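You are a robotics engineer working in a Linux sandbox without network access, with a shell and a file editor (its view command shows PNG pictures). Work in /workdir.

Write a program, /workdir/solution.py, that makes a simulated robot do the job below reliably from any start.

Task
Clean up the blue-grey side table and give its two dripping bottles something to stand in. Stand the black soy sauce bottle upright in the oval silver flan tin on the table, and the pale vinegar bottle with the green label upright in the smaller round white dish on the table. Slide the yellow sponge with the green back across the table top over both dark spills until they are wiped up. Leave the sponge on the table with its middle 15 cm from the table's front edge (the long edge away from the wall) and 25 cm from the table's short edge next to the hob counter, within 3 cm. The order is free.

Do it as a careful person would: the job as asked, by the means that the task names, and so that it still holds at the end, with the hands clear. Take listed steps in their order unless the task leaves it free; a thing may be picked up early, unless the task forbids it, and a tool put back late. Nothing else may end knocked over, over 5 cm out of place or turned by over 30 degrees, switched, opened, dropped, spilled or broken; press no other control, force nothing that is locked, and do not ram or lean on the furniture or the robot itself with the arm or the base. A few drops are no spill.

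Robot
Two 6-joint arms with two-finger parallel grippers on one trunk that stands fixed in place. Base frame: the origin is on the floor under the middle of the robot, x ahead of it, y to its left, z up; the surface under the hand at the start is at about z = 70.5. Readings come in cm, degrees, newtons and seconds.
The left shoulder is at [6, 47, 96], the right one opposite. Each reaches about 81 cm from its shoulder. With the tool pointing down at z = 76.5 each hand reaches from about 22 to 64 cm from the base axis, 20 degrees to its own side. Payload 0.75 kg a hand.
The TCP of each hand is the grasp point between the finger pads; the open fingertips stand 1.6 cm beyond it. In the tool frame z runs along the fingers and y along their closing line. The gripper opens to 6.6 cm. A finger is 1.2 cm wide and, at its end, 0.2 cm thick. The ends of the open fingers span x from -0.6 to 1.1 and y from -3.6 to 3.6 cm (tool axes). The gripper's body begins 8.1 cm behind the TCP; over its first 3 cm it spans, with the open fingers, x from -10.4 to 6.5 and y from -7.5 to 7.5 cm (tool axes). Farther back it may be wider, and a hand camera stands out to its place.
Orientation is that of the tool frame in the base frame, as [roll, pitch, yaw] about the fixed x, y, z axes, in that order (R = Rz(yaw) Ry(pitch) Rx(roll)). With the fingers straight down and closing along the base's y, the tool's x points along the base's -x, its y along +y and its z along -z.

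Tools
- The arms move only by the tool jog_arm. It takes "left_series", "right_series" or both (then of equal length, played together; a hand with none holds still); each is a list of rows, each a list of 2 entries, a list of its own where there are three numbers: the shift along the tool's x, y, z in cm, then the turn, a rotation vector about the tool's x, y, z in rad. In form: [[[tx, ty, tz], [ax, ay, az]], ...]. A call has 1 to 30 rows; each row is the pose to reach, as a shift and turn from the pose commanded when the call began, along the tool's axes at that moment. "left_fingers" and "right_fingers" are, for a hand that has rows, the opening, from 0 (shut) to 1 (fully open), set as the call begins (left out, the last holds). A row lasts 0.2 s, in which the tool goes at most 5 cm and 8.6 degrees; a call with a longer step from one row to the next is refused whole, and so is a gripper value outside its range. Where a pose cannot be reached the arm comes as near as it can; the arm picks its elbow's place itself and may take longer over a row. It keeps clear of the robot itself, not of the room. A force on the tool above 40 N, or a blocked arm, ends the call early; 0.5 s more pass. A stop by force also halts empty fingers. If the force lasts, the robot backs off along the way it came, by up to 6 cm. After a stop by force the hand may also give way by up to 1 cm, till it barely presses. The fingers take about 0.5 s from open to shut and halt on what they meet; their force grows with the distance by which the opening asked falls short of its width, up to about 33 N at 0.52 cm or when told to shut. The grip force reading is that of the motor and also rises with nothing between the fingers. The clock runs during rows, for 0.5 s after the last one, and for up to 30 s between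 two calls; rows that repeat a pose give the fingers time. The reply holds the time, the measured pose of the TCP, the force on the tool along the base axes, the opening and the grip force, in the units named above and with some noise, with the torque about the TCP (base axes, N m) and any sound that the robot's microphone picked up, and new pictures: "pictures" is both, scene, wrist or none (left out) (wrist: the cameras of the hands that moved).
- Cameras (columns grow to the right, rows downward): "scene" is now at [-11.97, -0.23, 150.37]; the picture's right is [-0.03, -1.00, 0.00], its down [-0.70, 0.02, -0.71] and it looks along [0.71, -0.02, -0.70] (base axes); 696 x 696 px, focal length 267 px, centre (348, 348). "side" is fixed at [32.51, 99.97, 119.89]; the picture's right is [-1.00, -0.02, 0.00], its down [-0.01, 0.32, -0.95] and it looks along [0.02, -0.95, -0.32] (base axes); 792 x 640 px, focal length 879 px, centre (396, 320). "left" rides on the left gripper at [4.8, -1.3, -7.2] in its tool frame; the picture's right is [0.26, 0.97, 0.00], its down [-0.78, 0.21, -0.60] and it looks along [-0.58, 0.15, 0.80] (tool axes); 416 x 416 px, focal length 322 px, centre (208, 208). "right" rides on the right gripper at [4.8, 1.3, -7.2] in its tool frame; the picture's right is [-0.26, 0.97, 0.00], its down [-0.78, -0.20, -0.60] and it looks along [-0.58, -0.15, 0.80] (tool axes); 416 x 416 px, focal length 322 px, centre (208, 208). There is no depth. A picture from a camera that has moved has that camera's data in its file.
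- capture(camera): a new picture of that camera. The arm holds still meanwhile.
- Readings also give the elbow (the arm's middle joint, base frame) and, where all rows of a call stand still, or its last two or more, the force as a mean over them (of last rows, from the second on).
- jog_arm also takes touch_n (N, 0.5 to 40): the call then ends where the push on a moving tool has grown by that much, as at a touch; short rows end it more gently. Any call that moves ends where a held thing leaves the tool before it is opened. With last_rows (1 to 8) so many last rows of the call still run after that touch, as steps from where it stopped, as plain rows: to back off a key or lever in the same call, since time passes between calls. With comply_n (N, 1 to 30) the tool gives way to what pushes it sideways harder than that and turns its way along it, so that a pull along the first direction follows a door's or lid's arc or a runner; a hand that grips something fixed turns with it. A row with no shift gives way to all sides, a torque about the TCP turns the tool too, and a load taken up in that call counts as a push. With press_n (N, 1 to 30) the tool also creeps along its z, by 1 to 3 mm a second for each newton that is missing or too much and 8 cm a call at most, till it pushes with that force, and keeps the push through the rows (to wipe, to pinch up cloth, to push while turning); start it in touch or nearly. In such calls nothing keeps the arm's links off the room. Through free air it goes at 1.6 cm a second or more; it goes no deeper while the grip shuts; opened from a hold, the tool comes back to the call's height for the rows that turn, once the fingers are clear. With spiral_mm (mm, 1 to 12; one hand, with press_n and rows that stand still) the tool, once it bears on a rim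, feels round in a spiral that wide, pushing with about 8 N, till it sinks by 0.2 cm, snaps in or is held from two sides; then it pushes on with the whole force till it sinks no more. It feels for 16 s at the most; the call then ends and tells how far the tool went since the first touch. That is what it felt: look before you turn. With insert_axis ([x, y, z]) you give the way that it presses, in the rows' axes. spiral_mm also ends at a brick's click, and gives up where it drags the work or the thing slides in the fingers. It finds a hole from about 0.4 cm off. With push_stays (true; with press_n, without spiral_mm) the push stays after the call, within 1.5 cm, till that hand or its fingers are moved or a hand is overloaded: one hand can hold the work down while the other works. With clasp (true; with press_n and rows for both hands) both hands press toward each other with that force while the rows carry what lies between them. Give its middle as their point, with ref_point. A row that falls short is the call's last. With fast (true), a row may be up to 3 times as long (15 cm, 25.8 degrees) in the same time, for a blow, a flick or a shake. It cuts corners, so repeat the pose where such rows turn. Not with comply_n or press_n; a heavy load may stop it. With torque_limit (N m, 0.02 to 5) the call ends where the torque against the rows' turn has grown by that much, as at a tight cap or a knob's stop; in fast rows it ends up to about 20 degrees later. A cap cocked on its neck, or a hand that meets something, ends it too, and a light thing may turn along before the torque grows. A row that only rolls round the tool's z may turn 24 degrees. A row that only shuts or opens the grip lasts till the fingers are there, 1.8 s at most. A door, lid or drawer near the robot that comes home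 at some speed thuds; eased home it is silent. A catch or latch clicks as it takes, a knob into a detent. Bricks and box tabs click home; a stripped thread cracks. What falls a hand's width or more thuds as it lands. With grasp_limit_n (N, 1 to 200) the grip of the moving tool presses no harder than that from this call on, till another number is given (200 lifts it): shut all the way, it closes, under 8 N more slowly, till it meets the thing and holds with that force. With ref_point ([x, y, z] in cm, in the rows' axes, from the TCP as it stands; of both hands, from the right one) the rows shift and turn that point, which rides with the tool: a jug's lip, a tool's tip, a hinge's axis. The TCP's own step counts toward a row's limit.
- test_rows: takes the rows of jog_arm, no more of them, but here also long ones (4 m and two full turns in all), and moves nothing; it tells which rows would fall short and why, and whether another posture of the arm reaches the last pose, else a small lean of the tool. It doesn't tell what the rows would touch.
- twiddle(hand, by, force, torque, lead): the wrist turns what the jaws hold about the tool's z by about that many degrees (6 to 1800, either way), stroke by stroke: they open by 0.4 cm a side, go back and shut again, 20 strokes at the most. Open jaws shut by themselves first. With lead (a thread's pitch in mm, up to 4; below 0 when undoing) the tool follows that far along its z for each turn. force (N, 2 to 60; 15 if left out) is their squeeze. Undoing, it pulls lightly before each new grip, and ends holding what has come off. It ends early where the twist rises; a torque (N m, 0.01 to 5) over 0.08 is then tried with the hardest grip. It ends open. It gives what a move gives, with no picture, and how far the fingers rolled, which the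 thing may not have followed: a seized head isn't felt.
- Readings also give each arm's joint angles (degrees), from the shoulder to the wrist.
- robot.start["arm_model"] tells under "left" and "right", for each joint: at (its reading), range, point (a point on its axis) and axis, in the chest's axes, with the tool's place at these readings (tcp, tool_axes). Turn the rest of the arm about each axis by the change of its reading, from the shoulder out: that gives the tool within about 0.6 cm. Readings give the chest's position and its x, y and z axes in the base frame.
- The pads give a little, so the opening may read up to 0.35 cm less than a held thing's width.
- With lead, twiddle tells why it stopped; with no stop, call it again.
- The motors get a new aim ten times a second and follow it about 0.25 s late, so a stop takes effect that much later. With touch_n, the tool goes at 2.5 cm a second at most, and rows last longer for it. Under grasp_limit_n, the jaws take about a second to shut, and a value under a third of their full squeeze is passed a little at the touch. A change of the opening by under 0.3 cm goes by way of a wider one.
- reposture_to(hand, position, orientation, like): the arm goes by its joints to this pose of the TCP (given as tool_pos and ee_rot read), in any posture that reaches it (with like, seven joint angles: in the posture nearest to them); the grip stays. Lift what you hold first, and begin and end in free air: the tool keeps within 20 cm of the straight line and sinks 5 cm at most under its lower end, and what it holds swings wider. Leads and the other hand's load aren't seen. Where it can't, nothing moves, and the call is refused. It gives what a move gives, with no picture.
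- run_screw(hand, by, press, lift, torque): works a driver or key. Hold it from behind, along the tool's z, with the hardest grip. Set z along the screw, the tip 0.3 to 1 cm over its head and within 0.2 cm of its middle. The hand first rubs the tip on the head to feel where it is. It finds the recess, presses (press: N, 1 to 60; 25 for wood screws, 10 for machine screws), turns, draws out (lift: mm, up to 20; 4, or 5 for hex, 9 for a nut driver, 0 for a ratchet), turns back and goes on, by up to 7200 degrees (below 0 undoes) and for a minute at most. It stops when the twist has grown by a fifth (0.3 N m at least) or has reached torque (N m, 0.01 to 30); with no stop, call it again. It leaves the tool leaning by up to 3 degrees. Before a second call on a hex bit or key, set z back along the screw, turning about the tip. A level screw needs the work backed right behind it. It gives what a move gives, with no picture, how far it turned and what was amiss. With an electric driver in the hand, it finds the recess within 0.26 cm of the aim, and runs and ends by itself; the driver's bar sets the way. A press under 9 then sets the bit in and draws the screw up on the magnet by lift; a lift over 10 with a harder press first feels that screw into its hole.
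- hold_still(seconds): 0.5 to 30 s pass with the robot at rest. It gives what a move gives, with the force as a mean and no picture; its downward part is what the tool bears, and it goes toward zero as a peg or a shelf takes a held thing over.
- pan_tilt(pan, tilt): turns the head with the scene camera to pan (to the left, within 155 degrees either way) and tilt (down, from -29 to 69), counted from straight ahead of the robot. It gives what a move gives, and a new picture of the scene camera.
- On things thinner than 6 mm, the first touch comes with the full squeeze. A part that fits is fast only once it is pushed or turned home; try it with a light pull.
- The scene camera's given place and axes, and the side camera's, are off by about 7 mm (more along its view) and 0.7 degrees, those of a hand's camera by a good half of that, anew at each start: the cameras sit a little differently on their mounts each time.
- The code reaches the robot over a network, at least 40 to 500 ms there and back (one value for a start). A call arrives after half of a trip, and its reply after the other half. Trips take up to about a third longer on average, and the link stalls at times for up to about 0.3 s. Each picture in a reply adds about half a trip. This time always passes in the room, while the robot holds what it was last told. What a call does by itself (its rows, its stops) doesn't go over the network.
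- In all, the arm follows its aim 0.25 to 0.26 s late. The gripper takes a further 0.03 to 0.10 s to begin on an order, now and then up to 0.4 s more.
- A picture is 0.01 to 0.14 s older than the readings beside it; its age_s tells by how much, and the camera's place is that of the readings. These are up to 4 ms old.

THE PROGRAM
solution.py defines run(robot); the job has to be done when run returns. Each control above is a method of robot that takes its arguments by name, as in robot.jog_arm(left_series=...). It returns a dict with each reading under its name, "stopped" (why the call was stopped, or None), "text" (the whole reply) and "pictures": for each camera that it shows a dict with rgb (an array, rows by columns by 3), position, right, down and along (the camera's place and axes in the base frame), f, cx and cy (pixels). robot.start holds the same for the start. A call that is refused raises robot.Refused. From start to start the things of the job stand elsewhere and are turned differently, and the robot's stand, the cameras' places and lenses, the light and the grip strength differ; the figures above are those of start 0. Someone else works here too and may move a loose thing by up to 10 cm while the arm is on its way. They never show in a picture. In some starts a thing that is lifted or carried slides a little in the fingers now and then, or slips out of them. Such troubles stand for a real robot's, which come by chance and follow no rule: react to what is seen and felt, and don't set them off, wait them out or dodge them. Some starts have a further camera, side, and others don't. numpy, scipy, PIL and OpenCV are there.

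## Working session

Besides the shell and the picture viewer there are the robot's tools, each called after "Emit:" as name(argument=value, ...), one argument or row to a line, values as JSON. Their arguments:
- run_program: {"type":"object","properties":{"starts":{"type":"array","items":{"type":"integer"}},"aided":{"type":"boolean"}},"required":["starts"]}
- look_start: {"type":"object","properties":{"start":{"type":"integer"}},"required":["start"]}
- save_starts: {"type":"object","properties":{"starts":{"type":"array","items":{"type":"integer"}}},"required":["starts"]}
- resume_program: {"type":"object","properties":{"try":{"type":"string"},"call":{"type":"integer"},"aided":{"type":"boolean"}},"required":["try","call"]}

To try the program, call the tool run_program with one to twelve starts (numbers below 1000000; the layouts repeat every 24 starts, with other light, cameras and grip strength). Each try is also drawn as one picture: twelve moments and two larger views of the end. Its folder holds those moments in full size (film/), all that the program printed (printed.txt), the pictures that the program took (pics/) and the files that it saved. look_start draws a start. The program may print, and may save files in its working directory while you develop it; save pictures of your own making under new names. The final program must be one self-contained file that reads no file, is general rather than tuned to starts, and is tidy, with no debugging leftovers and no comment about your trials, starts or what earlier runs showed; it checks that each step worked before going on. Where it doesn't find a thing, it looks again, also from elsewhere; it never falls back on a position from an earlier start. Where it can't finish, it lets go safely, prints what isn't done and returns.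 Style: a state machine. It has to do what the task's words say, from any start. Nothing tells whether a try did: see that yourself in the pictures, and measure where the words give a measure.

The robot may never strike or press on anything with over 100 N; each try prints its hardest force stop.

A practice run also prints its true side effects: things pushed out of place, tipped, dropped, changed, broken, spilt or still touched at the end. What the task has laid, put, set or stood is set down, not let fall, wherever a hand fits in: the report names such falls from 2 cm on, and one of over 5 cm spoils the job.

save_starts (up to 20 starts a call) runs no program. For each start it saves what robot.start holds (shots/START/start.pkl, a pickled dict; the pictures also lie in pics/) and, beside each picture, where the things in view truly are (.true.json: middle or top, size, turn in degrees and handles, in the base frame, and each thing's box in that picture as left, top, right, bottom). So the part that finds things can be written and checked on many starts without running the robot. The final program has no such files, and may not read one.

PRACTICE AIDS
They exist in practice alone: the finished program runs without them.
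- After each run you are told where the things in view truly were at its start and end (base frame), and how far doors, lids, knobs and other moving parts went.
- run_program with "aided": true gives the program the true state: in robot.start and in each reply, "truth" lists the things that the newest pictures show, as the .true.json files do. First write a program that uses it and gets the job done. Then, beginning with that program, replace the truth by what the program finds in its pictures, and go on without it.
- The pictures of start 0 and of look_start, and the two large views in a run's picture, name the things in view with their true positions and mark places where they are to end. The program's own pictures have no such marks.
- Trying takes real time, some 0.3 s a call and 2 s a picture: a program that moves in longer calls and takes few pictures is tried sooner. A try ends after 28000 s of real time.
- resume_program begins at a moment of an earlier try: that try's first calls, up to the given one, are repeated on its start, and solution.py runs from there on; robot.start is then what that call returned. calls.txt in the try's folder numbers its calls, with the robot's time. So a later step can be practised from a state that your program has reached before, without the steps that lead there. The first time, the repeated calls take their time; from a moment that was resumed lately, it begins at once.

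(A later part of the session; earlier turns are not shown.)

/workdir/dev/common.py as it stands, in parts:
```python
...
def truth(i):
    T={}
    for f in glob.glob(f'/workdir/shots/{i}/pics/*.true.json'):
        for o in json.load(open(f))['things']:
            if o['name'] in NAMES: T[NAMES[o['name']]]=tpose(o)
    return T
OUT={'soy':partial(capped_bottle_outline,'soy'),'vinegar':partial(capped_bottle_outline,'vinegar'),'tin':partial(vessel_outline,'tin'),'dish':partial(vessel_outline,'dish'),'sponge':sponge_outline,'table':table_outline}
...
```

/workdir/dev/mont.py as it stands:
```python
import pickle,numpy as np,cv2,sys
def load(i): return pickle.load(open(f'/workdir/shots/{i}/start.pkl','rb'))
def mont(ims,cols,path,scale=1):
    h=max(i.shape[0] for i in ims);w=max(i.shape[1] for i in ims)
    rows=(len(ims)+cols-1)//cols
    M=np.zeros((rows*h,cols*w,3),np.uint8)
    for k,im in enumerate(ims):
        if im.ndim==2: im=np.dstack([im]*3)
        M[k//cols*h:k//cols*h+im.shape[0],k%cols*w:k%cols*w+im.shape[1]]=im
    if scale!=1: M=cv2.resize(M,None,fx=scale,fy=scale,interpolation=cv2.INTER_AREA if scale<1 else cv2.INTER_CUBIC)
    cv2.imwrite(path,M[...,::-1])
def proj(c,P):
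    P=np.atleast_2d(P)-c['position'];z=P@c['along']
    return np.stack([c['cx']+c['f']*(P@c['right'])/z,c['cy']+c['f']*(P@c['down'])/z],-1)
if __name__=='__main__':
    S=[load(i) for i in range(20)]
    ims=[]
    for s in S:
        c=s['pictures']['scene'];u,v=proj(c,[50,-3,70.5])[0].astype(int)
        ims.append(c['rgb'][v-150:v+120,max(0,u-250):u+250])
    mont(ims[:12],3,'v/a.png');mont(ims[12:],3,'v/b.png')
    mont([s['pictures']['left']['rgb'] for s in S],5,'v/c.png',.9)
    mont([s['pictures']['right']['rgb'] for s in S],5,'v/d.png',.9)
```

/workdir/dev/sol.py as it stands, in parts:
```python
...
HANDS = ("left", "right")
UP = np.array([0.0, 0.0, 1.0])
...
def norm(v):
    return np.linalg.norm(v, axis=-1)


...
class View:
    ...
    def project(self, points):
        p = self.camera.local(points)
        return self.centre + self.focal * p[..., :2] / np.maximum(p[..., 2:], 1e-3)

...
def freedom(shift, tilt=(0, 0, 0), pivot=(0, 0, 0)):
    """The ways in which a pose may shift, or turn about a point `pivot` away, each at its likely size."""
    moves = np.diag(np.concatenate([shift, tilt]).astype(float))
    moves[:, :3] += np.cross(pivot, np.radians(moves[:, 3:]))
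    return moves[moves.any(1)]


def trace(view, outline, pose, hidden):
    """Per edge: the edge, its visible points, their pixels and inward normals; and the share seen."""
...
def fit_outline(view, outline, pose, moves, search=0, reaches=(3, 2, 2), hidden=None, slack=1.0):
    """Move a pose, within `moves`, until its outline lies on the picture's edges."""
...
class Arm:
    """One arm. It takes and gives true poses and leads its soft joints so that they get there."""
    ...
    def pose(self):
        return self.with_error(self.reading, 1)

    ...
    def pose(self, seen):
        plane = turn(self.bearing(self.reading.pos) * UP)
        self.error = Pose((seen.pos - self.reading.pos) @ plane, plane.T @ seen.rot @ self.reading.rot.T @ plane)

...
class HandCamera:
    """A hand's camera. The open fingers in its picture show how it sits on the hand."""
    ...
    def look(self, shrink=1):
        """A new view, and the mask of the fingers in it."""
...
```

View /workdir/v/a.png

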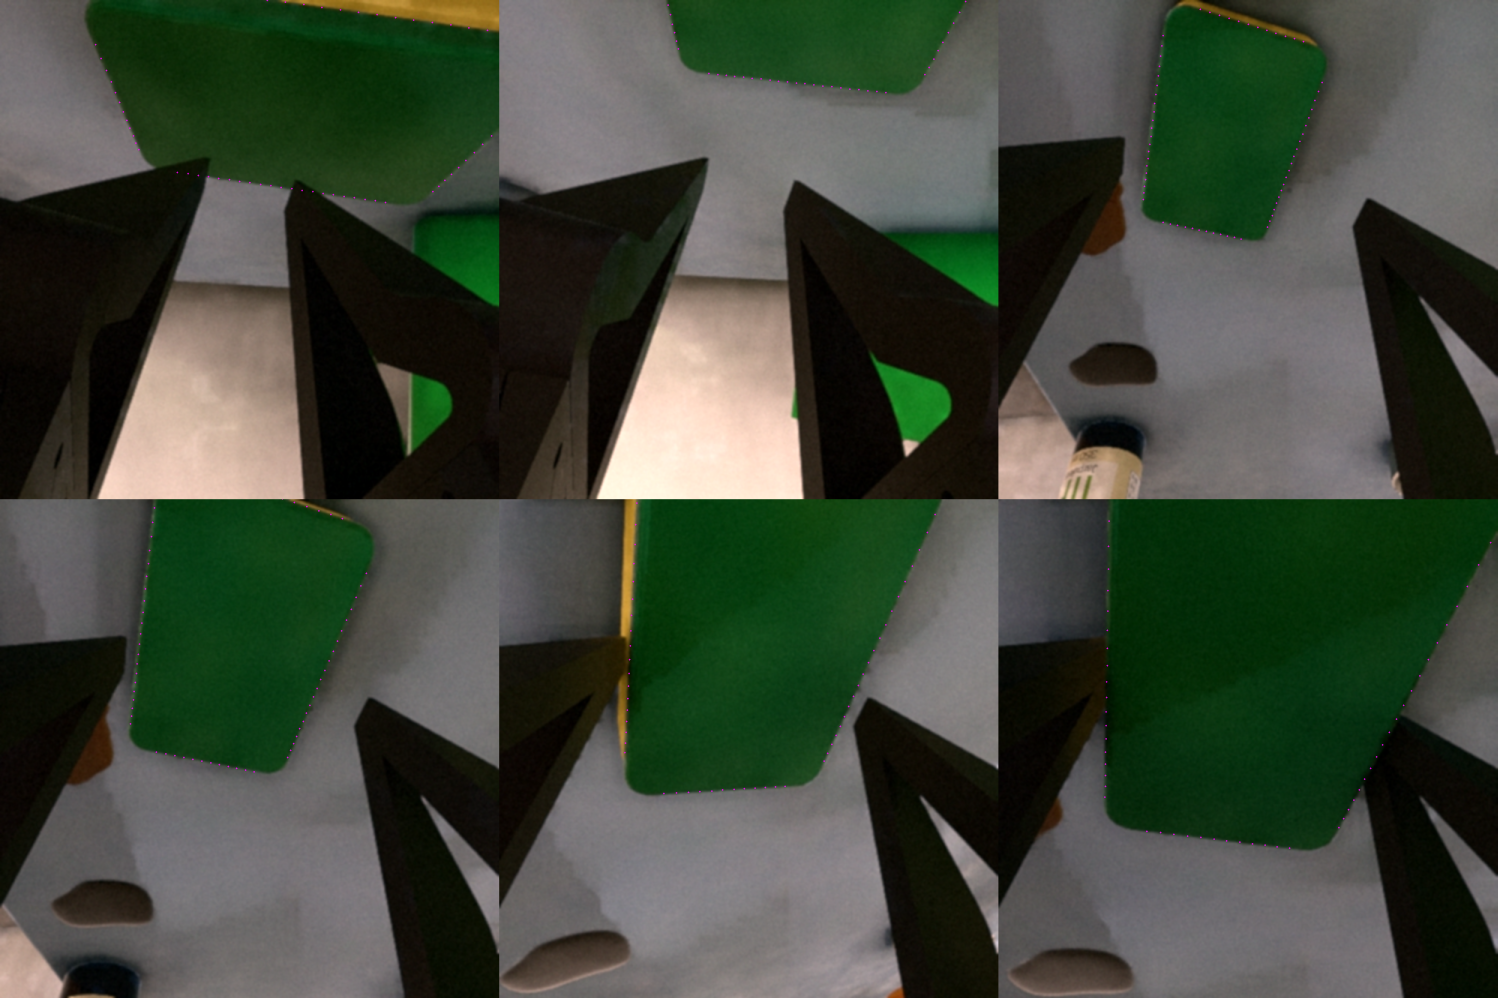

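```bash
cd /workdir/dev; cat > t21.py <<'EOF'
from common import *
for i in range(20):
    s=load(i);T=truth(i);R=types.SimpleNamespace(start=s);out=[]
    for h in HANDS:
        a=Arm(R,h);c=HandCamera(R,a);R.capture=lambda camera:s;v,hid=c.look()
        for n in('sponge','tin','dish'):
            if trace(v,OUT[n],T[n],hid)[1]<.7: continue
            f=fit_outline(v,OUT[n],T[n],freedom([4]*3,[1,1,4]),40,(8,5,3,2,2),hid,1)
            if f.support>.85 and f.seen>.7: out.append('%s %s %.2f ratio %.3f (f %.0f, %.2f) at %s'%(h[0],n,f.seen,norm(f.pose.pos+3*UP-v.camera.pos)/norm(T[n].pos+3*UP-v.camera.pos),v.focal,(c.mount.pos-c.given_mount.pos)@c.mount.rot[:,2],v.project(f.pose.pos).round()))
    print(i,*out,sep=' | ')
EOF
python t21.py
```

```text
0 | l sponge 0.92 ratio 0.960 (f 322, -0.55) at [253. 187.] | r dish 1.00 ratio 0.988 (f 322, -0.41) at [204. 219.]
1 | r dish 1.00 ratio 0.991 (f 322, -0.24) at [187. 195.]
2 | l sponge 1.00 ratio 0.943 (f 322, 0.68) at [206. 146.] | r dish 1.00 ratio 0.975 (f 322, -0.12) at [147. 151.]
3
4 | l sponge 1.00 ratio 0.969 (f 322, -0.21) at [233. 179.] | r dish 1.00 ratio 0.983 (f 322, -0.02) at [237. 210.]
5 | l sponge 1.00 ratio 0.955 (f 322, 1.19) at [190. 170.] | r dish 1.00 ratio 0.974 (f 322, -0.70) at [242. 177.]
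6 | l sponge 0.88 ratio 0.953 (f 322, 0.58) at [183.  53.] | r dish 1.00 ratio 0.970 (f 322, 0.41) at [191. 189.]
7 | l sponge 1.00 ratio 0.967 (f 322, 0.03) at [181. 155.] | r dish 1.00 ratio 0.972 (f 322, -0.28) at [ 95. 108.]
8 | l sponge 1.00 ratio 0.964 (f 322, -0.08) at [186. 176.] | r dish 1.00 ratio 0.985 (f 322, -0.39) at [188. 136.]
9 | l sponge 1.00 ratio 0.953 (f 322, 0.31) at [187. 234.] | r dish 1.00 ratio 0.988 (f 322, -0.73) at [204. 198.]
10 | r sponge 0.82 ratio 0.964 (f 322, -0.53) at [307.  85.] | r dish 1.00 ratio 0.982 (f 322, -0.53) at [185. 163.]
11 | l sponge 0.88 ratio 0.966 (f 322, -0.65) at [142. 181.] | r dish 1.00 ratio 0.971 (f 322, 0.01) at [250. 239.]
12 | l sponge 1.00 ratio 0.984 (f 322, -0.83) at [177. 238.] | r tin 1.00 ratio 0.958 (f 322, -0.14) at [279. 258.]
13 | l sponge 1.00 ratio 0.963 (f 322, -0.65) at [200. 196.] | r tin 0.84 ratio 1.008 (f 322, 0.22) at [282. 171.]
14 | l sponge 1.00 ratio 0.959 (f 322, -0.03) at [176. 173.] | r dish 1.00 ratio 0.974 (f 322, 0.43) at [210. 204.]
15 | l sponge 1.00 ratio 0.940 (f 322, 0.60) at [112. 213.] | r dish 1.00 ratio 0.980 (f 322, -0.41) at [200. 253.]
16 | l sponge 1.00 ratio 0.968 (f 322, -0.51) at [147. 223.] | r dish 1.00 ratio 0.986 (f 322, -0.54) at [214. 294.]
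17 | l sponge 0.79 ratio 0.940 (f 322, 0.27) at [147. 134.] | r dish 1.00 ratio 0.974 (f 322, 0.46) at [190.  75.]
18 | l sponge 0.97 ratio 0.940 (f 322, -0.26) at [140. 145.] | r tin 0.86 ratio 0.973 (f 322, -0.03) at [307. 177.] | r dish 1.00 ratio 0.976 (f 322, -0.03) at [189. 186.]
19 | l sponge 1.00 ratio 0.959 (f 322, -0.76) at [201. 153.] | r dish 1.00 ratio 0.965 (f 322, 0.32) at [172. 186.]
```

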